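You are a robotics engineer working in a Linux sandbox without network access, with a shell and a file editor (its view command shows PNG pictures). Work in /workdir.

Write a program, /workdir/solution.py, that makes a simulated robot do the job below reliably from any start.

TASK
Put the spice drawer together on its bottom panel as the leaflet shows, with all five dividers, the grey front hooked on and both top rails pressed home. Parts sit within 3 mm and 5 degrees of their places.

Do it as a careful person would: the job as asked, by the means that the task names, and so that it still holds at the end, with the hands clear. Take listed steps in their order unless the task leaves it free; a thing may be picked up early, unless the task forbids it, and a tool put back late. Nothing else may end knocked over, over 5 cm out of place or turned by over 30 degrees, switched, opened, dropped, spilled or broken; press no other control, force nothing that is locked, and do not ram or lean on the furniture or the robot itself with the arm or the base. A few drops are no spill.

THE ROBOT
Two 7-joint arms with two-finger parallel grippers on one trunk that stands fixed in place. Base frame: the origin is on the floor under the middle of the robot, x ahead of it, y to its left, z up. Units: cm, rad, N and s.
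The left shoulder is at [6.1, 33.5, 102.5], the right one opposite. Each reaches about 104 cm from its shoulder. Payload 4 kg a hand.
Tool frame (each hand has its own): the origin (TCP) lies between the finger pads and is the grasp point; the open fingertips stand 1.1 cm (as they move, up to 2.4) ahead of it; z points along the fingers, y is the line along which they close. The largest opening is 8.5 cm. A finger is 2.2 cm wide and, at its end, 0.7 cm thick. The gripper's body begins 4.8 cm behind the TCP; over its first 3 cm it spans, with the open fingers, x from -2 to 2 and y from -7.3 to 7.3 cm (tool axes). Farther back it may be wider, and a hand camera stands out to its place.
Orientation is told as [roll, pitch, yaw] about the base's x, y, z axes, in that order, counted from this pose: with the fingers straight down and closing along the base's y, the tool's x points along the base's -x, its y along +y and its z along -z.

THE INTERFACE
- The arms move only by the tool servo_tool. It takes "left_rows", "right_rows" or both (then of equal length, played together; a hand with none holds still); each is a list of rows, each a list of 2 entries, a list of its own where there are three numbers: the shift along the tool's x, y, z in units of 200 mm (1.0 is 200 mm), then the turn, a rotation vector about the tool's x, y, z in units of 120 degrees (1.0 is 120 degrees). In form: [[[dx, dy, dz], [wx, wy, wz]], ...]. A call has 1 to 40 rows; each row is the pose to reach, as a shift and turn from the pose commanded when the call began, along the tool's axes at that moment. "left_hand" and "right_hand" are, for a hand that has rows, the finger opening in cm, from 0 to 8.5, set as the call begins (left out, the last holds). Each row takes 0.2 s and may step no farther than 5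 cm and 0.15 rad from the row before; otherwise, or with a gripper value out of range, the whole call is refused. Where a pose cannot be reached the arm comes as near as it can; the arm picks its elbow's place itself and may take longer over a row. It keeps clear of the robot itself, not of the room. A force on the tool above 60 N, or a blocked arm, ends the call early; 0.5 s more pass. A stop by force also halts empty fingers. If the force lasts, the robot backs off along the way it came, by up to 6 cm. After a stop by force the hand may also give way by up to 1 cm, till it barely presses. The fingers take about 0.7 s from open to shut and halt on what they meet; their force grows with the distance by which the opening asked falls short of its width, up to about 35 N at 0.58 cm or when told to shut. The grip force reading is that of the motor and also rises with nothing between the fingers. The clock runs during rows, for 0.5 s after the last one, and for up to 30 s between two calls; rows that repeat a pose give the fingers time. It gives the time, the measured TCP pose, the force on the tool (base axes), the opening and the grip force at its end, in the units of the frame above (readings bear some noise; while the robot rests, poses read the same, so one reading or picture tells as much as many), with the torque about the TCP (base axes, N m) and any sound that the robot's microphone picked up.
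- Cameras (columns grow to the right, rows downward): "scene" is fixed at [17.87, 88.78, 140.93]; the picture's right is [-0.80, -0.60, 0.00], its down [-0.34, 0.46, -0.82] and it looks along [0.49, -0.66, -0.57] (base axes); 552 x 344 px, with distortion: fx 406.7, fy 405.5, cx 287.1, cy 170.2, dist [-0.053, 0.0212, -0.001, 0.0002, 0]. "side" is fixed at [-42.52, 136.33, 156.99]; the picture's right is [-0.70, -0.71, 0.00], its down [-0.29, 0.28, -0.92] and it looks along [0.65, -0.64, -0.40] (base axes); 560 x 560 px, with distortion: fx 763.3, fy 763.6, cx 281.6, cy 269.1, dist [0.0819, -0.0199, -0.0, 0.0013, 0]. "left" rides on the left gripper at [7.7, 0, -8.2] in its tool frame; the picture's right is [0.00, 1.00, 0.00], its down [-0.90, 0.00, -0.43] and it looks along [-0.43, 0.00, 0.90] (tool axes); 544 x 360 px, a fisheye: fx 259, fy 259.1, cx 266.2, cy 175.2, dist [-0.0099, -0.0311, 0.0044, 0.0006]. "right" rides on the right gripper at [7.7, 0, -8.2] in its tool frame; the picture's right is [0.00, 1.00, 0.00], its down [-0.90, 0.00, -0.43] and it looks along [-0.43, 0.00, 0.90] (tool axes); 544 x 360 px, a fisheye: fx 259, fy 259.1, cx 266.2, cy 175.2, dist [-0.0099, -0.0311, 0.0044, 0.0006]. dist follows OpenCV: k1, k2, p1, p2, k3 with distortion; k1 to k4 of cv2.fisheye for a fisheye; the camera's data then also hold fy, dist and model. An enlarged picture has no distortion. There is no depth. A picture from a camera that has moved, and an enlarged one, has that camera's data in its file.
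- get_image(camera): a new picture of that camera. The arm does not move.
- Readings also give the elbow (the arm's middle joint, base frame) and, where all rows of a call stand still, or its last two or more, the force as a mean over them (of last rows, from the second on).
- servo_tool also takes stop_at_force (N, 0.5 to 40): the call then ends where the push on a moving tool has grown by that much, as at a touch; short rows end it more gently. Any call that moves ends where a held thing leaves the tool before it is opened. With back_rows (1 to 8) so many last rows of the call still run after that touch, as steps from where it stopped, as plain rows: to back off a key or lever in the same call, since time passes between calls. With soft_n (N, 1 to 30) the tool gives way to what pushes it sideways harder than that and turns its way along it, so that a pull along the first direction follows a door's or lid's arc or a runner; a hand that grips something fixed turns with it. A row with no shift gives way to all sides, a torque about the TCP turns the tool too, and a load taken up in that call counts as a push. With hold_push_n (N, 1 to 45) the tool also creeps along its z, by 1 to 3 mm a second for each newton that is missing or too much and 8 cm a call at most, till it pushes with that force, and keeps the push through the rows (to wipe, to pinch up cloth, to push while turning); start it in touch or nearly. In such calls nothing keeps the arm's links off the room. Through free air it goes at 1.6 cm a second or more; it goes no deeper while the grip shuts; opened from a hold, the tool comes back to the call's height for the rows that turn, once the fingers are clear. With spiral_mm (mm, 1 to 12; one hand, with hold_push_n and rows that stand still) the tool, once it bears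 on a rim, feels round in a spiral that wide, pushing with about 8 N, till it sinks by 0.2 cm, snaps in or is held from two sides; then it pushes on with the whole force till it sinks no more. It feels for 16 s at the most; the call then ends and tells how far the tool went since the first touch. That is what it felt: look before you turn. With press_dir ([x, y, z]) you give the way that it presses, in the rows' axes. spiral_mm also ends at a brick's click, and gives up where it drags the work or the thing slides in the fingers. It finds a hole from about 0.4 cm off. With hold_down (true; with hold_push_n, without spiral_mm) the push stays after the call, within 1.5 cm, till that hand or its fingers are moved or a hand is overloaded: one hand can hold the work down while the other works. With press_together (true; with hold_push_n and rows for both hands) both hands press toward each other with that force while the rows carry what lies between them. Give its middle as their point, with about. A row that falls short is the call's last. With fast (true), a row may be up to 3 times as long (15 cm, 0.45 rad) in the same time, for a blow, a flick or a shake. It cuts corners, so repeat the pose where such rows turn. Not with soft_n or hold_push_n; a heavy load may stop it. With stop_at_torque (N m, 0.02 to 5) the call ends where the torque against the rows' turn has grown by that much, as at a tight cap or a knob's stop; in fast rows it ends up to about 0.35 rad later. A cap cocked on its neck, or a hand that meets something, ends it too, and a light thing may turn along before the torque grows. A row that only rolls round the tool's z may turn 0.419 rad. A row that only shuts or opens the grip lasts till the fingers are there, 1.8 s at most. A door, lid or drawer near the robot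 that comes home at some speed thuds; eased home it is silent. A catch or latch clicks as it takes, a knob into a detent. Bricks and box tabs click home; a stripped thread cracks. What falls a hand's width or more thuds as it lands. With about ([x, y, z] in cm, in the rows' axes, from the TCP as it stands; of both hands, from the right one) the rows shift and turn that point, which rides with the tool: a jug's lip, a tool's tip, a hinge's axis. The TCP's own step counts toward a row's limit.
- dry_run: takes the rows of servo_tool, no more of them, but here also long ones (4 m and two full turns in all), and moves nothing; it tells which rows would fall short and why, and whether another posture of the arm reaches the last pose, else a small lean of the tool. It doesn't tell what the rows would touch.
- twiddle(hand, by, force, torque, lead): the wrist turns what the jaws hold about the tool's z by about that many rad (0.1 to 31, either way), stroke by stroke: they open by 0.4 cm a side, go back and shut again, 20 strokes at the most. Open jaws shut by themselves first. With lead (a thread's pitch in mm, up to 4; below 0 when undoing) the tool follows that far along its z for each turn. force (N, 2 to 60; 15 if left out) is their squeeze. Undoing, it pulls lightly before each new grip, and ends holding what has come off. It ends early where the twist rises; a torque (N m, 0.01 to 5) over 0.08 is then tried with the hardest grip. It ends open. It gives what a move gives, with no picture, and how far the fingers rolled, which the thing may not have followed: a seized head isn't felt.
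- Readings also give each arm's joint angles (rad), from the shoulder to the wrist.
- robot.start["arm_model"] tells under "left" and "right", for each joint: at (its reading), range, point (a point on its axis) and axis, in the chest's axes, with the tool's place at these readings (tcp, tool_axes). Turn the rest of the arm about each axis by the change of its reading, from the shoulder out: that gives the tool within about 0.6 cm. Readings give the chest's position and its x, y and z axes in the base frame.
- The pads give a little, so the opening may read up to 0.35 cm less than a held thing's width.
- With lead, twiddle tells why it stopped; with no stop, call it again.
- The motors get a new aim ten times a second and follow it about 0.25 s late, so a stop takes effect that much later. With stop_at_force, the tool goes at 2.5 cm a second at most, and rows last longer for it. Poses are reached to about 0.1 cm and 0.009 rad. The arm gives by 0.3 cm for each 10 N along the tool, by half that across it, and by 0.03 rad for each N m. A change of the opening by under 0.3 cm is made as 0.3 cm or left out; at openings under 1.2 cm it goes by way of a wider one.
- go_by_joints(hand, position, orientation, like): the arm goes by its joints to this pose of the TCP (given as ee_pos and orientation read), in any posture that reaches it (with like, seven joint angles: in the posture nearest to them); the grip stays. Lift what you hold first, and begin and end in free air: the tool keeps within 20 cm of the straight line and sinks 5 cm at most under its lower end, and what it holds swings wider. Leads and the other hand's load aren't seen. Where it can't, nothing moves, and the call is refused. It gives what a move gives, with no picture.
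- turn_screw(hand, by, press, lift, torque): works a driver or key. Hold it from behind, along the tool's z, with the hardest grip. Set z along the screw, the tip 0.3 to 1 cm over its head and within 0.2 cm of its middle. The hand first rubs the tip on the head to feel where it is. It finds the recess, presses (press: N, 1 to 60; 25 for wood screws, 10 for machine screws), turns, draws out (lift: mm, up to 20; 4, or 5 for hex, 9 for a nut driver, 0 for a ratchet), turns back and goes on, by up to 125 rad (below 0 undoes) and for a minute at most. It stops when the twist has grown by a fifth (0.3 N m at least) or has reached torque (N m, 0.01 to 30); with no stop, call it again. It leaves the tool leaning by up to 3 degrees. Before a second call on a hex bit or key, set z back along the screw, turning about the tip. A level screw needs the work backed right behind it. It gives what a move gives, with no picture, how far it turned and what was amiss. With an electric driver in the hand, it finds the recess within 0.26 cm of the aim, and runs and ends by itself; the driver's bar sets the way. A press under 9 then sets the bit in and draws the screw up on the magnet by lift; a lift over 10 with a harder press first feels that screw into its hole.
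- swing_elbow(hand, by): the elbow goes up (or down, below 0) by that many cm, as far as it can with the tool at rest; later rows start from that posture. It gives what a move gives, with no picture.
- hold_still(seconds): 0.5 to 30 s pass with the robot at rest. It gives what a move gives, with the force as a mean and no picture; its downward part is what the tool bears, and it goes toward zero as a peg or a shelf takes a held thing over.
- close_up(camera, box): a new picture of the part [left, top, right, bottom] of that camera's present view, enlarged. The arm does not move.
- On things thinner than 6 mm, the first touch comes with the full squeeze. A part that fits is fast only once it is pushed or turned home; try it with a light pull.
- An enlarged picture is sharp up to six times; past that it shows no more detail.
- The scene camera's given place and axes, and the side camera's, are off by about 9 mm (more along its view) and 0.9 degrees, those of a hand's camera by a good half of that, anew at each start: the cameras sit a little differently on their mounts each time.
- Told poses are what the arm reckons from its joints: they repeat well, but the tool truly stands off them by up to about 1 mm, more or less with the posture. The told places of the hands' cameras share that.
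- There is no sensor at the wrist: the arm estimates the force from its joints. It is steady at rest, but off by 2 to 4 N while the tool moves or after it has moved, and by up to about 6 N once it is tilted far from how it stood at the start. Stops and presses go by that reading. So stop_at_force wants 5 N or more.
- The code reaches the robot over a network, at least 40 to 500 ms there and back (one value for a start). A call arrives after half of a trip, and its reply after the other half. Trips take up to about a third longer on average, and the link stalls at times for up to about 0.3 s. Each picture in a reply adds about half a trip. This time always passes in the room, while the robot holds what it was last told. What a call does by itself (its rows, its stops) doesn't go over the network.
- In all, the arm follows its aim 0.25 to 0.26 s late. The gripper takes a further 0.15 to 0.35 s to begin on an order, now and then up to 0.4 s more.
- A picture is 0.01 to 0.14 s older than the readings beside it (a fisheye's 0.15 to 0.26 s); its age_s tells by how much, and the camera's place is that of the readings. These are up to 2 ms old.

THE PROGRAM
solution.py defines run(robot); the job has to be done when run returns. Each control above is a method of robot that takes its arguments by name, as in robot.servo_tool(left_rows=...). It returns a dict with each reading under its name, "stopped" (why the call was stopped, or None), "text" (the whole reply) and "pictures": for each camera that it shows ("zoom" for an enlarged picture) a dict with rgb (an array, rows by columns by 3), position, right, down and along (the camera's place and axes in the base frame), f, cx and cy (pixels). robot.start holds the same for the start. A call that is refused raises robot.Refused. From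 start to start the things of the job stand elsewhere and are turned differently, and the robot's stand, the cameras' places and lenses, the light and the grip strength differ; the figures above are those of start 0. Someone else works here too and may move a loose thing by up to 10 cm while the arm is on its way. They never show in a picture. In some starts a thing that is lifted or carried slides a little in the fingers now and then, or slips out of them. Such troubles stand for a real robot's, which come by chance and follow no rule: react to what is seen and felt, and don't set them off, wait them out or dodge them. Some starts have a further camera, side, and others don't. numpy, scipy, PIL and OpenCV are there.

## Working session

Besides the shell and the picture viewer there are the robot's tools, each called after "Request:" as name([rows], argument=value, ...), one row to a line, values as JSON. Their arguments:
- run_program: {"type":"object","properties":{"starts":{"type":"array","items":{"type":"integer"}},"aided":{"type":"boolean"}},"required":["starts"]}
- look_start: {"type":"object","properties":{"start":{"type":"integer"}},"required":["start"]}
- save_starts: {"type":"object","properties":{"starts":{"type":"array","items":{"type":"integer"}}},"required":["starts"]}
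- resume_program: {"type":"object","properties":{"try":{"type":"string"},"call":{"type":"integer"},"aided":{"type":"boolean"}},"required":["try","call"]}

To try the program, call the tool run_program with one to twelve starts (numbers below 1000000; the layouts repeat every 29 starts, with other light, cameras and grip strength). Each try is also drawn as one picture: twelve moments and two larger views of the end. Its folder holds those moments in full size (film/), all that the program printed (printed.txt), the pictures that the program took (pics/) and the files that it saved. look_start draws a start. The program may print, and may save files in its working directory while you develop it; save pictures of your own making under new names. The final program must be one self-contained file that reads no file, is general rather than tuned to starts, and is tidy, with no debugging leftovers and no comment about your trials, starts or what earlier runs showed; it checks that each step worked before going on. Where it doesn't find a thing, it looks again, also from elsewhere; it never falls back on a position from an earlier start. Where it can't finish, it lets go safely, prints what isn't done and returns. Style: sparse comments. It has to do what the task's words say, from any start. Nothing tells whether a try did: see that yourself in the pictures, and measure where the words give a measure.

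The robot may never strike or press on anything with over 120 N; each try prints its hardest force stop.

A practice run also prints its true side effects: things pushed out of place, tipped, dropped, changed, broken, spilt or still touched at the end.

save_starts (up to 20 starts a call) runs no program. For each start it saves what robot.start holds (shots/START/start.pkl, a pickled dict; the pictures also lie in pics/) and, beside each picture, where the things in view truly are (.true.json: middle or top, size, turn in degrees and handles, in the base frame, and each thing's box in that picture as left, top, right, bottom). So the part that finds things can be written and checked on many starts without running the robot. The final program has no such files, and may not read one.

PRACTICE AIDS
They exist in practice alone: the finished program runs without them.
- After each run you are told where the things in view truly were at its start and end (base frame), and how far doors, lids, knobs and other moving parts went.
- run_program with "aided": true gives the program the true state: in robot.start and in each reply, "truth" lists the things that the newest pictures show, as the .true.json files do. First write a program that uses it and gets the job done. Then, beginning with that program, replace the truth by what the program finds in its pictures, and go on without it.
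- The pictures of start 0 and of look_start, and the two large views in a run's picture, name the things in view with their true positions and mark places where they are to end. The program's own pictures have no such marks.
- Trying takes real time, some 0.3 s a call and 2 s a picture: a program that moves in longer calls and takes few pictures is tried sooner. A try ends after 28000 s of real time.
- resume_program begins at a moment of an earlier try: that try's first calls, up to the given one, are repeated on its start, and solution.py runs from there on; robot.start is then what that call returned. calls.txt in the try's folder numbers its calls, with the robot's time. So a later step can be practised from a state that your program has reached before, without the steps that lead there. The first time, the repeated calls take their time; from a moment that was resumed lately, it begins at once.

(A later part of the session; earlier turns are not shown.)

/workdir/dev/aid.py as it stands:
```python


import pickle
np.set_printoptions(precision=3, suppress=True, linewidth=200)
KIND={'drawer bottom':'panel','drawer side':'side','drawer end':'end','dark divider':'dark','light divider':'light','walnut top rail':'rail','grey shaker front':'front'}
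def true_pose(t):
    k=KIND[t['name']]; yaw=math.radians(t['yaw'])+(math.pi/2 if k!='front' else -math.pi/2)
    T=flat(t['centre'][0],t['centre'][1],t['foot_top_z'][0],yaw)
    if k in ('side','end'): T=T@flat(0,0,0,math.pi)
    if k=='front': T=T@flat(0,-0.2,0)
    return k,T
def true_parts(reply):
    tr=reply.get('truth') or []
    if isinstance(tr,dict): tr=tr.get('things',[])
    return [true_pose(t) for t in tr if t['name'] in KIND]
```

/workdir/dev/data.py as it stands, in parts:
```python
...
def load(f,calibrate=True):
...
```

```bash
cd /workdir && sed -n 271,510p src/g_job.py
```

```text
        arm.grip(THICK[kind] + 1.4)
        arm.move(raised(arm.aim, 3.5), pace=2)

    def put_back(self, arm):
        part = arm.load
        if np.linalg.norm((arm.T @ arm.hold - part.home)[:2, 3]) > 1:
            arm.go(raised(arm.aim, 1.5), pace=0.5)
            self.park(arm.other)
            self.fly(arm, arm.drawn_in(raised(part.home, 3) @ inv(arm.hold), 72))
            self.glance(arm)
        arm.go(raised(part.home, 2) @ inv(arm.hold), pace=1)
        self.settle(arm, raised(part.home, 2))
        self.sink(arm, part.home, self.glance)

    # Fitting parts

    def target(self, kind, seat):
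        """The seat, shifted with the walls that guide the part."""
        walls = [b for b in self.placed if b.kind == GUIDE[kind]]
        if not walls:
            return self.base.T @ seat
        tips = []
        for tip in apply(seat, TIPS):
            wall = min(walls, key=lambda b: abs(apply(inv(b.seat), tip)[1]))
            tips.append(apply(wall.chain[1].T @ inv(wall.seat), tip))
        way = tips[1] - tips[0]
        return self.base.T @ flat(*np.mean(tips, 0)[:2], seat[2, 3], math.atan2(way[1], way[0]))

    def settle(self, arm, goal):
        """Brings the held part to the goal. The joints stick a little, so each try comes in afresh."""
        aim = goal @ inv(arm.hold)
        for k in range(10):
            miss = twist(inv(goal) @ arm.T @ arm.hold)
            if abs(miss[5]) < 0.0015 + 0.0002 * k and np.abs(miss[3:5]).max() < 0.006:
                break
            arm.play([raised(aim, 0.8) @ pose((0, 0, 0), self.random.normal(0, 0.02, 3)), aim, aim])
        for k in range(12):
            miss = twist(inv(goal) @ arm.T @ arm.hold)
            if np.abs(miss[:2]).max() < 0.02 + 0.002 * k and abs(miss[2]) < 0.08:
                break
            aim = frame((goal - arm.T @ arm.hold + arm.T)[:3, 3], arm.aim[:3, :3])
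            away = np.r_[self.random.normal(0, 0.3, 2), self.random.uniform(0.5, 1)]
            arm.play([pose(away) @ aim, aim, aim])

    def heights(self, arm, goal):
        """How far the two ends of the held part are above the goal."""
        return apply(inv(goal) @ arm.T @ arm.hold, TIPS)[:, 2]

    def enter(self, arm, seat):
        """Lowers the held part a little way into its grooves or onto its pegs."""
        kind, caught = arm.load.kind, 0
        entry = ENTRY[kind]
        # The front comes down with its foot swung out, clear of the panel's edge.
        lean = pose((0, 0, 5.2)) @ pose(rotvec=(-0.025 * (kind == "front"), 0, 0)) @ pose((0, 0, -5.2))
        depth = min(0.65, entry - 0.3)
        for along, across in NUDGES:
            arm.go(raised(self.target(kind, seat), entry + 0.3) @ lean @ inv(arm.hold), pace=1.5)
            self.check_hold(arm, self.sight(arm, zoom=True))
            nudge = flat(along, across / (1 + abs(caught)), 0, across * caught / 22)
            self.settle(arm, raised(self.target(kind, seat), entry + 0.3) @ nudge @ lean)
            top = arm.aim
            arm.play([raised(top, -(0.3 + depth) * min(k / 6, 1)) for k in range(1, 9)])
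            self.sight(arm)
            heights = self.heights(arm, self.base.T @ seat)
            if heights.max() < entry - depth / 2:
                return
            caught = np.sign(heights[1] - heights[0]) * (np.ptp(heights) > 0.15)
            arm.go(raised(top, 0.3))
        raise Trouble(f"the {kind} does not go in")

    def sink(self, arm, goal, measure):
        """Lowers the held part to the goal, working it past what it catches on. Returns whether it sits."""
        line = arm.aim
        for k, (along, across) in enumerate(NUDGES):
            if k:
                arm.go(raised(arm.T, 0.4))
            aim = frame(np.r_[line[:2, 3] + goal[:2, :2] @ (along, across), arm.aim[2, 3]], line[:3, :3])
            arm.move(aim, raised(aim, -self.heights(arm, goal).mean() - 0.2), pace=0.25, stop_at_force=7)
            if self.heights(arm, goal).max() > 0.2:
                measure(arm)
            if self.heights(arm, goal).max() < 0.2 + 0.01 * k:
                return True
        return False

    def push(self, arm, force):
        arm.play([arm.aim] * 10, hold_push_n=force, press_dir=(-arm.aim[2, :3]).tolist())

    def press_home(self, arm, rail, snaps):
        """Presses a rail with the shut fingertips until it snaps."""
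        lean = arm.aim[:3, :3]
        corners = apply(frame((0, 0, 0), lean), [(x, 0, fingertip(0)) for x in (-1.1, 1.1)])
        tip = corners[corners[:, 2].argmin()]
        for x in (0, -PEG_X / 2, PEG_X / 2, -PEG_X, PEG_X, 0):
            T = frame(apply(rail.T, (x, 0, HEIGHT["rail"])) - tip, lean)
            if arm.snaps > snaps or arm.kin.stretch(raised(T, 2)) > MAX_STRETCH:
                continue
            arm.go(raised(T, 2))
            arm.grip(0)
            arm.move(raised(T, -0.5), pace=0.3, stop_at_force=6)
            for force in (25, 45):
                if arm.snaps == snaps:
                    self.push(arm, force)
            arm.go(raised(T, 2))
        if arm.snaps == snaps:
            print("A rail was pressed hard all along, but gave no snap.")

    def fit_part(self, arm, seat):
        kind, snaps = arm.load.kind, arm.snaps
        over = raised(self.target(kind, seat), max(ENTRY[kind] + 2, 7.6 * (kind == "front")))
        over = over @ pose((0, -0.7 * (kind == "front"), 0)) @ inv(arm.hold)
        midway = pose((min(self.base.T[0, 3] - over[0, 3], 0), 0, 0)) @ over
        self.fly(arm, raised(midway, self.bench + 10.5 - (over @ arm.hold)[2, 3]), arm.drawn_in(raised(over, 3), 72),
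                 arm.drawn_in(over, 72))
        W = watch_pose(arm, arm.q, arm.load.shape, arm.T @ arm.hold, self.bench)
        if W is not None:
            self.fly(arm.other, W, grip=8.5)
        self.check_hold(arm, self.sight(arm))
        if kind == "front":
            arm.go(raised(self.target(kind, seat), ENTRY[kind] + 0.5) @ pose((0, -0.6, 0)) @ inv(arm.hold), pace=1.5)
        self.enter(arm, seat)
        if not self.sink(arm, self.base.T @ seat, self.sight):
            raise Trouble(f"the {kind} sticks above its seat")
        for force in {"rail": (12, 20, 28), "front": ()}.get(kind, (8,)):
            if arm.snaps == snaps:
                self.push(arm, force)
        self.release(arm, kind)

    def check(self, arm, part, seat, snapped):
        """Looks at a part that was let go over its seat. It counts as fitted if it sits there, else as loose."""
        kind = part.kind
        part.seat = min(self.free_seats(kind), key=lambda s: np.linalg.norm(s[:2, 3] - seat[:2, 3]))
        node = Node(inv(self.base.T) @ self.target(kind, part.seat))
        part.chain, probe, others = [self.base, node], Node(part.home), self.scene
        ghost, fits = Body(part.shape, [probe]), [(0.6, part.T if snapped else part.home)]
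        self.placed.append(part)
        for rise in (6, 7):
            arm.move(arm.drawn_in(raised(arm.aim, rise), 71))
            views = [arm.look()]
            self.locate(views)
            for height in [0] if snapped else np.arange(0, ENTRY[kind] + 0.4, 0.4):
                probe.T = raised(part.T, height)
                probe.loosen((0.15, 0.15, 0.15, 0.02, 0.01, 0.01))
                fit(views, [ghost], others)
                score = support(views, [ghost], others)
                fits.append((score - 0.18 * (height > 0), probe.T))
                if score > 0.9:
                    break
            T = max(fits, key=lambda f: f[0])[1]
            miss = twist(inv(self.base.T @ part.seat) @ T)
            if snapped or np.abs(miss[:3]).max() < 0.3:
                node.T = part.seat @ flat(miss[0], miss[1], 0, miss[5])
                node.prior, node.sigma = part.seat, np.array((0.05, 0.05, 0, 0.02 * (kind == "front"), 0, 0.003))
                return True
        self.placed.remove(part)
        part.chain = [Node(T)]
        self.loose.append(part)
        return False

    def recover(self, arm, part, seat):
        """Frees the hand after a try that went wrong. Returns whether the part was lost over its seat."""
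        if arm.load:
            with contextlib.suppress(Slipped):
                self.put_back(arm)
        tool = arm.T
        self.release(arm, part.kind)
        if part in self.loose:
            return False
        if np.linalg.norm((tool @ part.chain[1].T - self.base.T @ seat)[:2, 3]) < 1.5:
            return True
        part.chain = [Node(part.home)]
        self.loose.append(part)
        return False

    def fit_next(self, kind):
        """One try at fitting a part of this kind."""
        kinds = group_of(kind)
        self.search(kinds)
        move = self.plan(kind)
        arm, part, seat = move.arm, move.part, inv(self.base.T) @ move.goal
        self.park(arm.other)
        snaps, place = arm.snaps, part.T[:2, 3]
        try:
            self.take(arm, part, move.grasp)
            self.fit_part(arm, seat)
        except Trouble as trouble:
            print(f"Trying again: {trouble}.")
            if not self.recover(arm, part, seat):
                if isinstance(trouble, Missing):
                    self.loose = [b for b in self.loose if b.kind not in kinds]
                    self.search(kinds, place)
                elif not isinstance(trouble, Slipped):
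                    part.bad_grasps.append(move.grasp)
                    self.find_drawer()
                return
        if self.check(arm, part, seat, arm.snaps > snaps) and kind == "rail":
            self.press_home(arm, part, snaps)

    def assemble(self):
        self.find_drawer()
        self.calibrate(self.arms[0])
        self.centre = self.base.T[:2, 3]
        for kinds in list(GROUPS)[:3]:
            self.search(kinds)
        self.make_room()
        self.calibrate(self.arms[1])
        for kind in SEATS:
            for _ in range(COUNT[kind] + 8):
                if self.left_to_fit(kind):
                    self.fit_next(kind)
            if self.left_to_fit(kind):
                raise Trouble(f"the {kind} could not be fitted")
        self.find_drawer()

    def withdraw(self):
        """Sets down what a hand still holds, and takes both hands away."""
        for arm in self.arms:
            with contextlib.suppress(Trouble):
                if arm.load:
                    arm.move(raised(arm.aim, -20), pace=0.5, stop_at_force=6)
                    self.release(arm, arm.load.kind)
            with contextlib.suppress(Trouble):
                self.park(arm)


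def run(robot):
    job = Job(robot)
    try:
        job.assemble()
        print("The drawer is assembled.")
    except Trouble as trouble:
        todo = ", ".join(f"{job.left_to_fit(kind)} {kind}" for kind in SEATS if job.left_to_fit(kind))
        print(f"Not done: {trouble}. Still to fit: {todo or 'nothing'}.")
    job.withdraw()
```

```bash
cd /workdir && cat src/c_vision.py src/e_find.py
```

```text
class Node:
    """A rigid transform, and how far it may lie from its first value (per axis; 0 fixes the axis)."""

    def __init__(self, T, sigma=(0,) * 6):
        self.T = np.array(T)
        self.loosen(sigma)

    def loosen(self, sigma):
        self.prior, self.sigma = self.T.copy(), np.array(sigma, float)


class Chained:
    chain = ()

    @property
    def T(self):
        T = np.eye(4)
        for node in self.chain:
            T = T @ node.T
        return T


class Body(Chained):
    def __init__(self, shape, chain, kind=None):
        self.shape, self.chain, self.kind = shape, list(chain), kind
        self.home, self.first_hold, self.seat, self.bad_grasps = None, None, None, []


def camera_pose(picture):
    axes = np.array([picture["right"], picture["down"], picture["along"]]).T
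    return frame(picture["position"], Rotation.from_matrix(axes).as_matrix())


class View(Chained):
    def __init__(self, picture, chain, screens=()):
        self.picture, self.chain, self.screens = picture, list(chain), list(screens)
        self.rgb = np.asarray(picture["rgb"], np.float32)
        self.size = np.array(self.rgb.shape[1::-1])

    def pixels(self, P):
        """Pixels of points given in the camera's own axes."""
        p = self.picture
        k = p.get("dist")
        if p.get("model") == "fisheye":
            r = np.hypot(P[..., 0], P[..., 1]) + 1e-9
            a = np.minimum(np.arctan2(r, P[..., 2]), 1.5)
            xy = P[..., :2] * (a * (1 + k[0] * a**2 + k[1] * a**4 + k[2] * a**6 + k[3] * a**8) / r)[..., None]
        else:
            xy = P[..., :2] / np.maximum(P[..., 2:], 1e-3)
            if k is not None:
                r2 = np.minimum((xy**2).sum(-1, keepdims=True), 1.5)
                xy = xy * (1 + k[0] * r2 + k[1] * r2**2)
        return xy * [p["f"], p.get("fy", p["f"])] + [p["cx"], p["cy"]]

    def project(self, P):
        return self.pixels(apply(inv(self.T), P))

    def sees(self, P, bodies=(), border=3):
        T = self.T
        local = apply(inv(T), P)
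        uv = self.pixels(local)
        ok = (uv > border).all(1) & (uv < self.size - 1 - border).all(1) & (unit(local)[:, 2] > 0.5)
        for body in list(bodies) + self.screens:
            back = inv(body.T)
            ok[ok] = ~body.shape.hits(apply(back, T[:3, 3]), apply(back, P[ok]))
        return ok

    def sample(self, image, uv):
        uv = uv.astype(np.float32)
        return cv2.remap(image, uv[..., 0], uv[..., 1], cv2.INTER_LINEAR, borderMode=cv2.BORDER_REPLICATE)


class Edges:
    """The visible edge points of a body in a view, with the picture's contrast across each of them."""
    HALF = 24

    def __init__(self, view, body, scene, reach):
        self.view, self.body = view, body
        shape, T, C = body.shape, body.T, view.T
        P, normals = apply(T, shape.points), shape.normals @ T[:3, :3].T
        facing = np.einsum("ijk,ik->ij", normals, unit(C[:3, 3] - P))
        ok = facing.max(1) > 0.12
        ok[ok] = view.sees(P[ok] + 0.03 * normals[ok].sum(1), scene)
        D = shape.along @ T[:3, :3].T
        tangent = view.project(P + D / 2) - view.project(P - D / 2)
        scale = view.picture["f"] / np.linalg.norm(P - C[:3, 3], axis=1)
        length = np.linalg.norm(tangent, axis=1)
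        ok &= length > 0.2 * scale * np.linalg.norm(D, axis=1)
        self.index = np.flatnonzero(ok)
        self.n = len(self.index)
        if not self.n:
            return
        self.local, self.scale, self.facing, tangent = shape.points[ok], scale[ok], facing[ok], tangent[ok]
        self.uv = view.project(P[ok])
        self.normal = unit(tangent[:, ::-1] * [-1, 1])
        self.pitch = max(0.5, reach * np.median(self.scale) / self.HALF)
        offsets = np.arange(-self.HALF - 1, self.HALF + 2) * self.pitch
        line = self.uv[:, None] + offsets[:, None] * self.normal[:, None]
        image = cv2.GaussianBlur(view.rgb, (0, 0), max(0.7, 0.7 * self.pitch))
        profile = sum(view.sample(image, line + t * tangent[:, None]) for t in np.linspace(-0.4, 0.4, 5)) / 5
        slope = (profile[:, 2:] - profile[:, :-2]) * max(1, 1 / self.pitch)
        grey = slope.mean(-1, keepdims=True)
        c = np.sqrt(grey[..., 0] ** 2 + 3 * ((slope - grey) ** 2).sum(-1))
        contrast = c[:, 1:-1] / (profile[:, 2:-2].mean(-1) + 25)
        peak = (c[:, 1:-1] >= c[:, :-2]) & (c[:, 1:-1] > c[:, 2:]) & (contrast > 0.025)
        bend = np.minimum(c[:, :-2] - 2 * c[:, 1:-1] + c[:, 2:], -1e-6)
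        self.peak_at = offsets[2:-2] + self.pitch * np.clip(0.5 * (c[:, :-2] - c[:, 2:]) / bend, -0.5, 0.5)
        self.peak = np.where(peak, contrast / (contrast + 0.12), 0)

    def shift(self):
        """How far each point has moved across its edge since the contrast was read (px)."""
        return ((self.view.project(apply(self.body.T, self.local)) - self.uv) * self.normal).sum(1)

    def jacobians(self):
        view = self.view
        P = apply(self.body.T, self.local)
        uv = view.project(P)
        pull = np.stack([((view.project(P + 0.01 * e) - uv) * self.normal).sum(1) / 0.01 for e in np.eye(3)], 1)
        found = {}
        for chain, sign in ((self.body.chain, 1), (view.chain, -1)):
            T = np.eye(4)
            for node in chain:
                T = T @ node.T
                if node.sigma.any():
                    g = sign * pull @ T[:3, :3]
                    found[node] = found.get(node, 0) + np.c_[g, np.cross(apply(inv(T), P), g)]
        return found

    def match(self, width):
        """Distance to the likeliest contrast peak (px) and its weight, for a tolerance in cm."""
        miss = self.peak_at - self.shift()[:, None]
        tolerance = np.maximum(width * self.scale, 0.8)[:, None]
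        like = self.peak * np.exp(-0.5 * (miss / tolerance) ** 2)
        best = like.argmax(1)[:, None]
        return np.take_along_axis(miss, best, 1)[:, 0], np.take_along_axis(like, best, 1)[:, 0]


def read_edges(views, bodies, scene, reach):
    scene = list(dict.fromkeys(list(bodies) + list(scene)))
    found = (Edges(v, b, scene, reach) for v in views for b in bodies)
    return [e for e in found if e.n]


def fit(views, bodies, scene=(), widths=(0.2, 0.1, 0.05, 0.035)):
    """Moves all loose nodes until the bodies' edges lie on the pictures' edges. Returns the nodes' covariances."""
    covariance = {}
    for width in widths:
        edges = read_edges(views, bodies, scene, 3.5 * width)
        nodes = list(dict.fromkeys(n for x in list(views) + list(bodies) for n in x.chain if n.sigma.any()))
        if not nodes:
            break
        slot = {node: slice(6 * i, 6 * i + 6) for i, node in enumerate(nodes)}
        stiffness = np.concatenate([np.maximum(n.sigma, 1e-6) ** -2.0 for n in nodes])
        rows = []
        for e in edges:
            J = np.zeros((e.n, 6 * len(nodes)))
            for node, block in e.jacobians().items():
                J[:, slot[node]] = block
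            rows.append(J)
        for _ in range(5):
            H = np.diag(stiffness)
            g = -stiffness * np.concatenate([twist(inv(n.prior) @ n.T) for n in nodes])
            for e, J in zip(edges, rows):
                miss, weight = e.match(width)
                weight = weight / (1.0 + (0.04 * e.scale) ** 2)
                H += J.T @ (J * weight[:, None])
                g += J.T @ (weight * miss)
            step = np.linalg.solve(H, g)
            for node in nodes:
                node.T = node.T @ pose(step[slot[node]][:3], step[slot[node]][3:])
        full = np.linalg.inv(H)
        covariance = {node: full[slot[node], slot[node]] for node in nodes}
    return covariance


def support(views, bodies, scene=(), width=0.05):
    """The share of the bodies' visible edges that lie on contrast peaks; each axis of a body counts alike."""
    edges = read_edges(views, bodies, scene, 0.25)
    if sum(e.n for e in edges) < 12:
        return 0.0
    like = np.minimum(np.concatenate([e.match(width)[1] for e in edges]) / 0.4, 1)
    axis = np.concatenate([e.body.shape.along[e.index].argmax(1) for e in edges])
    counts = np.bincount(axis, minlength=3)
    weights = np.minimum(counts, 8) * [1, 1, 0.5]
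    return float(np.bincount(axis, like, 3) / np.maximum(counts, 1) @ weights / weights.sum())


# Warmth (log of red over blue) and lightness of each part's top, counted from those of the bench.
TINT = {"panel": (0.3, 0.25), "side": (0.28, 0.27), "end": (0.28, 0.27), "dark": (0.56, -0.43),
        "light": (0.57, 0.14), "rail": (0.6, -0.42), "front": (0.04, 0.24)}


def tints(view):
    logs = np.log(view.rgb + 8)
    both = np.dstack([logs[..., 0] - logs[..., 2], logs.mean(-1)])
    greyish = (both[..., 1] > 4.2) & (np.abs(both[..., 0]) < 0.2)
    return both - (np.median(both[greyish], 0) if greyish.mean() > 0.05 else np.float32([0, 5.1]))


def tint_match(both, glare, kind):
    """How like the part's colour each pixel is. Where the picture is overexposed, it may read too low."""
    off = (both - np.float32(TINT[kind])) / np.float32([0.17, 0.24])
    return np.exp(-0.5 * (np.where(glare[..., None], np.maximum(off, 0), off) ** 4).sum(-1))


def from_above(view, image, z, step, radius):
    """The image as it would look from above if all lay at height z, the part of it in sight, and its middle."""
    middle = view.T[:2, 3] + 6 * view.T[:2, 2] - 4 * view.T[:2, 1]
    ticks = np.arange(-round(radius / step), round(radius / step) + 1) * step
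    grid = np.dstack([*np.meshgrid(middle[0] + ticks, middle[1] + ticks), np.full((len(ticks),) * 2, z)])
    few = grid[::4, ::4]
    seen = view.sees(few.reshape(-1, 3)).reshape(few.shape[:2]).astype(np.float32)
    return view.sample(image, view.project(grid)), cv2.resize(seen, grid.shape[:2]), middle


def rectangles(view, kind, z, length, width, count):
    """Places (x, y, yaw) where the picture shows a level rectangle of this size and the part's tint at height z."""
    step = 0.2 if width < 10 else 0.4
    image, seen, middle = from_above(view, np.dstack([tints(view), view.rgb[..., 0]]), z, step, 38)
    image, glare = image[..., :2].copy(), image[..., 2] > 246
    dx, dy = (cv2.Sobel(image, cv2.CV_32F, *d) / 8 for d in ((1, 0), (0, 1)))
    power = (dx**2 + dy**2).sum(-1) + 0.025**2
    straight, diagonal = (dx**2 - dy**2).sum(-1) / power * seen, 2 * (dx * dy).sum(-1) / power * seen
    colour = tint_match(image, glare, kind) * seen + 0.5 * (1 - seen)
    size = image.shape[0]
    long, wide = round(length / step), max(1, round(width / step))
    a, b = round(length / 2 / step), width / 2 / step
    found = []
    for yaw in np.arange(0, math.pi, 0.03):
        turn = cv2.getRotationMatrix2D(((size - 1) / 2,) * 2, math.degrees(yaw), 1)
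        across = cv2.warpAffine(straight * math.cos(2 * yaw) + diagonal * math.sin(2 * yaw), turn, (size, size))
        hidden = 0.35 * (1 - cv2.warpAffine(seen, turn, (size, size)))
        lines = np.maximum(-across, hidden)
        flanks = cv2.dilate(cv2.blur(lines, (long - 3, 1)), np.ones((2, 1)))
        beyond = cv2.blur(lines, (round(1.2 / step), 1))
        tips = cv2.dilate(cv2.blur(np.maximum(across, hidden), (1, max(1, wide - 2))), np.ones((1, 3)))
        up, down, past = math.ceil(b), -math.floor(b), a + round(0.9 / step)
        score = np.minimum(np.roll(flanks, up, 0), np.roll(flanks, down, 0))
        score += 0.35 * (np.roll(tips, a, 1) + np.roll(tips, -a, 1))
        beyond = np.minimum(np.roll(beyond, round(b), 0), np.roll(beyond, -round(b), 0))
        score -= 0.15 * (np.roll(beyond, past, 1) + np.roll(beyond, -past, 1))
        score *= cv2.blur(cv2.warpAffine(colour, turn, (size, size)), (long - 3, max(1, wide - 2)))
        peaks = np.argwhere((score > 0.45) & (score == cv2.dilate(score, np.ones((5, 9)))))
        for row, column in peaks:
            place = apply(flat(*middle, 0, yaw), np.array([column - (size - 1) / 2, row - (size - 1) / 2, 0]) * step)
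            found.append((score[row, column], place[0], place[1], yaw))
    kept = []
    for _, x, y, yaw in sorted(found, reverse=True):
        offsets = [apply(inv(flat(k[0], k[1], 0, k[2])), (x, y, 0)) for k in kept]
        if not any(abs(d[0]) < 1.2 and abs(d[1]) < 0.5 + width / 4 and abs(math.sin(yaw - k[2])) < 0.2
                   for d, k in zip(offsets, kept)):
            kept.append((x, y, yaw))
        if len(kept) == count:
            break
    return kept


def top_only(shape, z):
    top = copy.copy(shape)
    keep = shape.points[:, 2] > z
    top.points, top.along, top.normals = shape.points[keep], shape.along[keep], shape.normals[keep]
    return top


def overlap(a, b):
    return (b.shape.distance(apply(inv(b.T) @ a.T, a.shape.points[::3])) < 0.15).mean() > 0.15


def standing(views, kind, floor, scene, count):
    """Upright parts of one kind with their undersides near the height floor, each with its score, best first."""
    shape = SHAPES[kind]
    outline = top_only(shape, HEIGHT[kind] - 0.8) if kind in ("side", "end", "dark", "light") else shape
    turns = {"side": (0, 2), "end": (0, 2), "front": (0, 2), "panel": (0, 1)}.get(kind, (0,))
    found = []
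    for view in views:
        for x, y, yaw in rectangles(view, kind, floor + HEIGHT[kind], 2 * shape.hi[0], THICK[kind], count):
            for turn in turns:
                T = flat(x, y, floor, yaw + turn * math.pi / 2)
                if any(np.abs(twist(inv(T) @ b.T) * [1, 2, 0, 0, 0, 10]).max() < 0.5 for _, b in found):
                    continue
                body = Body(outline, [Node(T, (0.4, 0.3, 0.7 if kind == "panel" else 0.1, 0, 0, 0.02))], kind)
                near = [v for v in views if v is view or np.linalg.norm(v.T[:2, 3] - (x, y)) < 26]
                fit(near, [body], scene, widths=(0.5, 0.25, 0.1, 0.05) if kind == "panel" else (0.2, 0.1, 0.05))
                found.append((support(near, [body], scene), body))
                body.shape = shape
    return sorted(found, key=lambda f: -f[0])
```

```bash
cd /workdir && cat dev/x6.py && cat dev/t17.py && cat dev/dbg.py && cat dev/sub.py && ls shots | wc -l && ls runs | tail -8 && df -h /workdir | tail -1
```

```text
def where(job, arm, seat):
    kind = arm.load.kind; s = np.sign(inv(arm.hold)[0, 0]); L = arm.load.shape.hi[0]
    P = apply(inv(job.target(kind, seat)) @ arm.T @ arm.hold, [(s * L, 0, 0), (-s * L, 0, 0)])
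    return np.array([10*s*P[:,0].mean(), 10*s*P[0,1], 10*s*P[1,1], P[0,2], P[1,2]])

def trial(job, arm, seat, along, far, near, wiggle):
    kind = arm.load.kind; entry = ENTRY[kind]; s = np.sign(inv(arm.hold)[0, 0]); L = arm.load.shape.hi[0]
    arm.go(raised(job.target(kind, seat), entry + 0.3) @ inv(arm.hold), pace=1.5)
    job.sight(arm, zoom=True)
    nudge = flat(s * along / 10, s * (far + near) / 20, 0, (far - near) / 20 / L)
    job.settle(arm, raised(job.target(kind, seat), entry + 0.3) @ nudge)
    top = arm.aim
    if wiggle:
        a = where(job, arm, seat)
        rows = []
        for k in range(36):
            t = k / 35; r = wiggle / 10 * (k < 34)
            rows.append(pose((r * math.cos(k * 1.1), r * math.sin(k * 1.1), -0.3 - 0.65 * t)) @ top)
        arm.play(rows + rows[-1:] * 2)
    else:
        arm.play([raised(top, -d) for d in (0.15, 0.3, 0.4, 0.4)])
        a = where(job, arm, seat)
        arm.play([raised(top, -d) for d in (0.55, 0.7, 0.85, 0.95, 0.95, 0.95)])
    job.sight(arm)
    b = where(job, arm, seat)
    ok = b[3:].max() < entry - 0.32
    m = twist(inv(arm.load.first_hold) @ arm.hold)
    print(f"w{wiggle} at {a[0]:5.1f} {a[1]:5.1f} {a[2]:5.1f} z {a[3]:.2f} -> {b[0]:5.1f} {b[1]:5.1f} {b[2]:5.1f} z {b[3]:.2f} {b[4]:.2f} {'IN' if ok else '--'} p{m[4]*1000:.0f} d{m[2]*10:.0f} drawer", (twist(inv(job.base.prior) @ job.base.T) * MM)[[0, 1, 5]].round(1))
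    if ok and abs(m[4]) > 0.04:
        goal = job.base.T @ seat
        level = frame((0, 0, 0), (goal @ inv(arm.load.first_hold))[:3, :3])
        job.sink(arm, goal, job.sight)
        for k in range(1, 7):
            T = blend(arm.aim, raised(goal @ inv(arm.load.first_hold), -0.1), 1 / (7 - k)); arm.move(T, pace=0.2)
        arm.play([arm.aim] * 3); arm.grip(1.2); arm.play([arm.aim] * 2); arm.grip(0)
        arm.load.chain[1].T = inv(arm.T) @ goal
        arm.move(raised(arm.T, entry + 0.5), pace=0.5)
        job.sight(arm)
    else:
        arm.move(raised(arm.T, 1.2), pace=0.4)
    return ok, m[4]

def run(robot):
    job, R = resumed(robot, *WHERE)
    _OUT[0] = open('trace.txt', 'w')
    arm = [a for a in job.arms if a.load][0]
    kind = arm.load.kind
    seats = [s @ flat(0, 0, 0, t) for s in job.free_seats(kind) for t in (0, math.pi)]
    seat = min(seats, key=lambda s: np.abs(twist(inv(job.base.T @ s) @ arm.T @ arm.hold)[[0, 1, 5]]).sum())
    for t in TRIALS:
        ok, p = trial(job, arm, seat, *t)
        for k in range(4):
            if not ok and abs(p) > 0.07: ok, p = trial(job, arm, seat, -0.7 * np.sign(p) * -np.sign(inv(arm.hold)[0, 0]), 0, 0, 1.0 * (k % 2))
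import pickle,glob,json,sys,os,time
for f in sorted(glob.glob('/workdir/src/[a-f]_*.py')): exec(open(f).read())
exec(open('/workdir/dev/aid.py').read())
class R: pass
for s in ([int(a) for a in sys.argv[1:]] or range(29)):
    things={}
    for f in sorted(glob.glob(f'/workdir/shots/{s}/pics/*.true.json')):
        for t in json.load(open(f))['things']: things[(t['name'],tuple(t['centre']))]=t
    r=R(); r.start=pickle.load(open(f'/workdir/shots/{s}/start.pkl','rb'))
    arms=[Arm(r,h,dict(r.start)) for h in HANDS]; arms[0].calibrated=arms[1].calibrated=True; arms[0].other,arms[1].other=arms[::-1]
    bodies=[Body(SHAPES[k],[Node(T)],k) for k,T in true_parts({'truth':list(things.values())})]
    P=[b for b in bodies if b.kind=='panel'][0].T
    racks=[Body(RACK,[Node(raised(b.T,-0.8))]) for b in bodies if b.kind in RACKED]
    W=working_place(arms,P,[b for b in bodies if b.kind!='rail'],SEATS,racks)
    line=f"{s:2d} {W[0,3]:.0f},{W[1,3]:.0f}"
    for kind in SEATS:
        parts=[b for b in bodies if b.kind==kind]
        goals=[W@x for x in SEATS[kind]]
        if kind=='front': goals=[g for g in goals if room(SHAPES['front'],g,racks)>0.5]
        line+=f" |{kind[:2]}"
        for m in share_out(arms,parts,goals):
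            T=raised(m.goal,ENTRY[kind]+0.3); q=m.arm.kin.posture(T@m.grasp)
            V=watch_pose(m.arm,q,SHAPES[kind],T,74)
            if V is None: line+=' NONE'; continue
            d=T[:2,3]-(V@m.arm.other.told_mount)[:2,3]; back=inv(T@m.grasp)
            hid=gripper_shape(1,whole=True).hits(apply(back@V,m.arm.other.told_mount[:3,3]),apply(back@T,SHAPES[kind].points)).mean()
            line+=f" {m.arm.hand[0].upper()}{math.degrees(math.asin(abs(math.sin(math.atan2(d[1],d[0])-yaw_of(T))))):.0f}/{np.linalg.norm(d):.0f}"+('*' if hid>0.3 else '')+('' if View(m.arm.other.lens.picture,[Node(V@m.arm.other.told_mount)],[Body(gripper_shape(8.5),[Node(V)])]).sees(apply(T,SHAPES[kind].points),border=12).mean()>0.97 else '!')
    print(line,flush=True)


# ---------------- development only ----------------
import pickle, time, traceback, os, sys
np.set_printoptions(precision=3, suppress=True, linewidth=220, legacy='1.25')
_KIND = {'drawer bottom': 'panel', 'drawer side': 'side', 'drawer end': 'end', 'dark divider': 'dark', 'light divider': 'light', 'walnut top rail': 'rail', 'grey shaker front': 'front'}
_OUT = [sys.stdout]
def log(*a):
    print(*a, file=_OUT[0], flush=True)

def _pack(reply):
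    r = dict(reply)
    r['pictures'] = {k: {**p, 'rgb': cv2.imencode('.png', np.asarray(p['rgb'], np.uint8), [cv2.IMWRITE_PNG_COMPRESSION, 1])[1]} for k, p in (reply.get('pictures') or {}).items()}
    return r

def _unpack(r):
    r = dict(r)
    r['pictures'] = {k: {**p, 'rgb': cv2.imdecode(p['rgb'], 1)} for k, p in r['pictures'].items()}
    return r

def read_log(path):
    out = []
    with open(path, 'rb') as f:
        while True:
            try: out.append(pickle.load(f))
            except (EOFError, pickle.UnpicklingError): return out

class EndOfLog(BaseException):
    pass

class Recorder:
    def __init__(self, robot, replay=None, upto=10**9, record=True):
        self.robot, self.n = robot, 0
        self.Refused = robot.Refused if robot else type('Refused', (Exception,), {})
        self.past = read_log(replay)[:upto + 1] if replay else []
        self.start = _unpack(self.past[0][2]) if replay else robot.start
        self.file = open('log.pkl', 'wb') if record else None
        self.truth = []
        self.write('start', {}, self.start)
    def write(self, name, args, reply):
        if self.file:
            pickle.dump((name, args, _pack(reply) if isinstance(reply, dict) else reply), self.file); self.file.flush()
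        if isinstance(reply, dict):
            self.t = reply.get('t', getattr(self, 't', 0))
            if reply.get('truth') and reply.get('pictures'): self.truth = reply['truth']
            heard = [l for l in reply['text'].splitlines() if l.startswith('heard') or l.startswith(('left hand', 'right hand'))]
            if heard or (reply['stopped'] and 'as much as was asked' not in reply['stopped']):
                log(f"    !! call {self.n} {name}: {reply['stopped']} {heard}")
    def __getattr__(self, name):
        def call(**args):
            self.n += 1
            if self.n < len(self.past):
                was, _, reply = self.past[self.n]
                if was != name: raise EndOfLog(f'replay diverged at {self.n}: {was} vs {name}')
                reply = _unpack(reply) if isinstance(reply, dict) else reply
            elif self.robot is None:
                raise EndOfLog('end of log')
            else:
                try: reply = getattr(self.robot, name)(**args)
                except self.Refused as e: reply = str(e)
            self.write(name, args, reply)
            if isinstance(reply, str):
                log('    !! refused', name, reply); raise self.Refused(reply)
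            return reply
        return call

def _desc(a):
    if isinstance(a, Arm): return a.hand
    if isinstance(a, Body): return f"{a.kind}@{a.T[:3, 3].round(2)}/{math.degrees(yaw_of(a.T)):.1f}"
    if isinstance(a, Move): return f"{a.arm.hand} {_desc(a.part)} -> {_desc(a.goal)} cost {a.cost:.1f} G {a.grasp[:3, 3].round(1)} tilt {math.acos(-a.grasp[2, 2]):.2f}"
    if isinstance(a, np.ndarray) and a.shape == (4, 4): return f"{a[:3, 3].round(2)}/{math.degrees(yaw_of(a)):.1f}"
    if isinstance(a, (list, tuple)): return '(' + ','.join(_desc(x) for x in a) + ')'
    if isinstance(a, View): return 'view'
    if callable(a): return a.__name__
    if isinstance(a, float): return f'{a:.3f}'
    return str(a)

def _trace(cls, name, extra=None, before=False):
    f = getattr(cls, name, None)
    if f is None: return
    def g(self, *a, **k):
        R = self.arms[0].robot
        n0 = R.n
        head = f"{name}({', '.join(_desc(x) for x in a)})"
        if before: log(f"[{R.n} t={R.t:.0f}] {head} ...")
        try:
            r = f(self, *a, **k)
        except Trouble as e:
            log(f"  [{n0}-{R.n}] {head} RAISED {type(e).__name__}: {e}"); raise
        if not before or r is not None or extra:
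            log(f"  [{n0}-{R.n}] {head} -> {_desc(r)} {extra(self, *a) if extra else ''}")
        return r
    setattr(cls, name, g)

def _true(job, kinds=None, near=None):
    out = []
    for t in job.arms[0].robot.truth:
        k = _KIND.get(t['name'])
        if k and (kinds is None or k in kinds) and (near is None or np.hypot(*(np.array(t['centre'][:2]) - near[:2])) < 2.5):
            out.append(f"{k}{t['centre']}/{t['yaw']:.0f}/t{t['tilt']}/z{t['foot_top_z']}")
    return ' '.join(out)

MM = np.array([10, 10, 10, 1000, 1000, 1000])
def _hold(job, arm, *a):
    p = arm.load
    return f"hold {(twist(inv(p.first_hold) @ arm.hold) * MM).round(1)} base {(twist(inv(job.base.prior) @ job.base.T) * MM)[[0,1,2,5]].round(1)}"
def _state(job, arm, *a):
    return f"F {arm.read('ft_force')} M {arm.read('torque')} w {arm.opening}"

_trace(Job, 'fit_next', before=True)
_trace(Job, 'make_room', before=True)
_trace(Job, 'put_back', before=True)
_trace(Job, 'find_drawer', lambda j: f"{_desc(j.panel)} true {_true(j, ['panel'])}")
_trace(Job, 'calibrate', lambda j, a: f"{twist(inv(a.told_mount) @ a.mount.T)} {_desc(j.panel)}")
_trace(Job, 'view_of')
_trace(Job, 'plan')
_trace(Job, 'confirm', lambda j, p, v: f"{_desc(p)} {support([v], [p], j.scene):.2f} true {_true(j, [p.kind], p.T[:3, 3])}")
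_trace(Job, 'take', _state)
_trace(Job, 'sight', _hold)
_trace(Job, 'settle', lambda j, a, g: (twist(inv(g) @ a.T @ a.load.chain[1].T) * MM).round(1))
_trace(Job, 'sink', lambda j, a, g, *r: f"miss {(twist(inv(g) @ a.T @ a.hold) * MM).round(1)} " + _state(j, a))
_trace(Job, 'enter', lambda j, a, s: f"miss {(twist(inv(j.target(a.load.kind, s)) @ a.T @ a.hold) * MM).round(1)} " + _state(j, a))
_trace(Job, 'slide')
_trace(Job, 'measure_hold', lambda j, a, v: f"{[round(support([x], [a.load], j.scene), 2) for x in v]} {a.load.T[:3, 3].round(2)} true {_true(j, [a.load.kind], a.load.T[:3, 3])}")
_trace(Job, 'recover')
_trace(Job, 'locate')
_trace(Job, 'push', _state)
_trace(Job, 'check', lambda j, a, p, *r: f"{(twist(inv(j.base.T @ p.seat) @ p.T) * MM).round(1)} true {_true(j, [p.kind], p.T[:3, 3])} {_true(j, ['panel'])}")
_search = Job.search
def _logged_search(self, kinds, *a):
    had = list(self.loose)
    try: _search(self, kinds, *a)
    finally:
        if had != self.loose: log('  found', _desc([b for b in self.loose if b not in had]))
Job.search = _logged_search
_standing = standing
def standing(views, kind, *a):
    r = _standing(views, kind, *a)
    log('      cand', kind, ' '.join(f"{s:.2f}@{b.T[0,3]:.0f},{b.T[1,3]:.0f}/{math.degrees(yaw_of(b.T)):.0f}" for s, b in r[:6]))
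    return r

_run = run
RESUME = None
def run(robot):
    _OUT[0] = open('trace.txt', 'w')
    R = Recorder(robot, *(RESUME or ()))
    try: _run(R)
    except Exception: log(traceback.format_exc()); print(traceback.format_exc()[-600:])
    print('calls', R.n, 't', R.t)
def sub(f,a,b):
    f='/workdir/src/'+f
    s=open(f).read(); assert s.count(a)==1,(f,a,s.count(a)); open(f,'w').write(s.replace(a,b))
def cut(f,a,b,new):
    f='/workdir/src/'+f
    s=open(f).read(); i=s.index(a); j=s.index(b,i) if b else len(s); open(f,'w').write(s[:i]+new+s[j:])
29
017_start115
017_start116
018_start107
019_start107
020_start107
021_start107
021_start114
022_start107
/dev/vda        252G  4.3G   77G   6% /
```

```bash
cd /workdir && cat > /tmp/e.py <<'EOF'
import json,glob,numpy as np
rows={}
for s in range(29):
    things={}
    for f in sorted(glob.glob(f'shots/{s}/pics/*.true.json')):
        for t in json.load(open(f))['things']: things[(t['name'],tuple(t['centre']))]=t
    P=[t for t in things.values() if t['name']=='drawer bottom'][0]['centre']
    for t in things.values(): rows.setdefault(t['name'],[]).append(list(t['centre'])+[t['centre'][0]-P[0],t['centre'][1]-P[1]]+list(t.get('size',[0,0,0])))
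for k,v in rows.items():
    v=np.array(v); print(f"{k:28s}",len(v),v.min(0).round(0)[:5],v.max(0).round(0)[:5],v.mean(0).round(1)[5:])
EOF
python3 /tmp/e.py
```

```text
drawer bottom                29 [55.  8. 75.  0.  0.] [74. 34. 75.  0.  0.] [24.  25.   2.4]
drawer side                  58 [54. 31. 78. -8. 21.] [77. 66. 78.  7. 36.] [ 1.3 25.   6.4]
drawer end                   58 [53. 27. 78. -9. 17.] [77. 62. 78.  7. 31.] [ 1.2 22.1  5.6]
dark divider                 58 [ 56. -21.  77.  -8. -34.] [ 74.   9.  77.   6. -20.] [ 0.6 21.3  5. ]
light divider                87 [ 55. -25.  77.  -8. -38.] [ 74.  13.  77.   6. -16.] [ 0.6 22.1  5. ]
grey shaker front            29 [58. 51. 78. -8. 38.] [93. 80. 78. 25. 53.] [ 6.5 25.7  8.8]
walnut top rail              58 [ 53. -39.  75.  -8. -52.] [ 79.  -8.  75.  16. -36.] [ 1.3 25.   1.3]
divider rack                 29 [ 56. -18.  75.  -7. -30.] [ 74.   5.  75.   6. -24.] [18.4 18.9  2.2]
board rack                   23 [54. 33. 75. -7. 24.] [77. 60. 75.  7. 29.] [16.7 18.9  2.2]
maple clamping caul          12 [ 65. -73.  90.  -2. -87.] [ 77. -58.  90.   7. -80.] [16.   5.   1.9]
drawer leaflet               5 [86.  3. 87. 27. -6.] [94. 26. 87. 34. -2.] [42.  19.3 26.5]
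```

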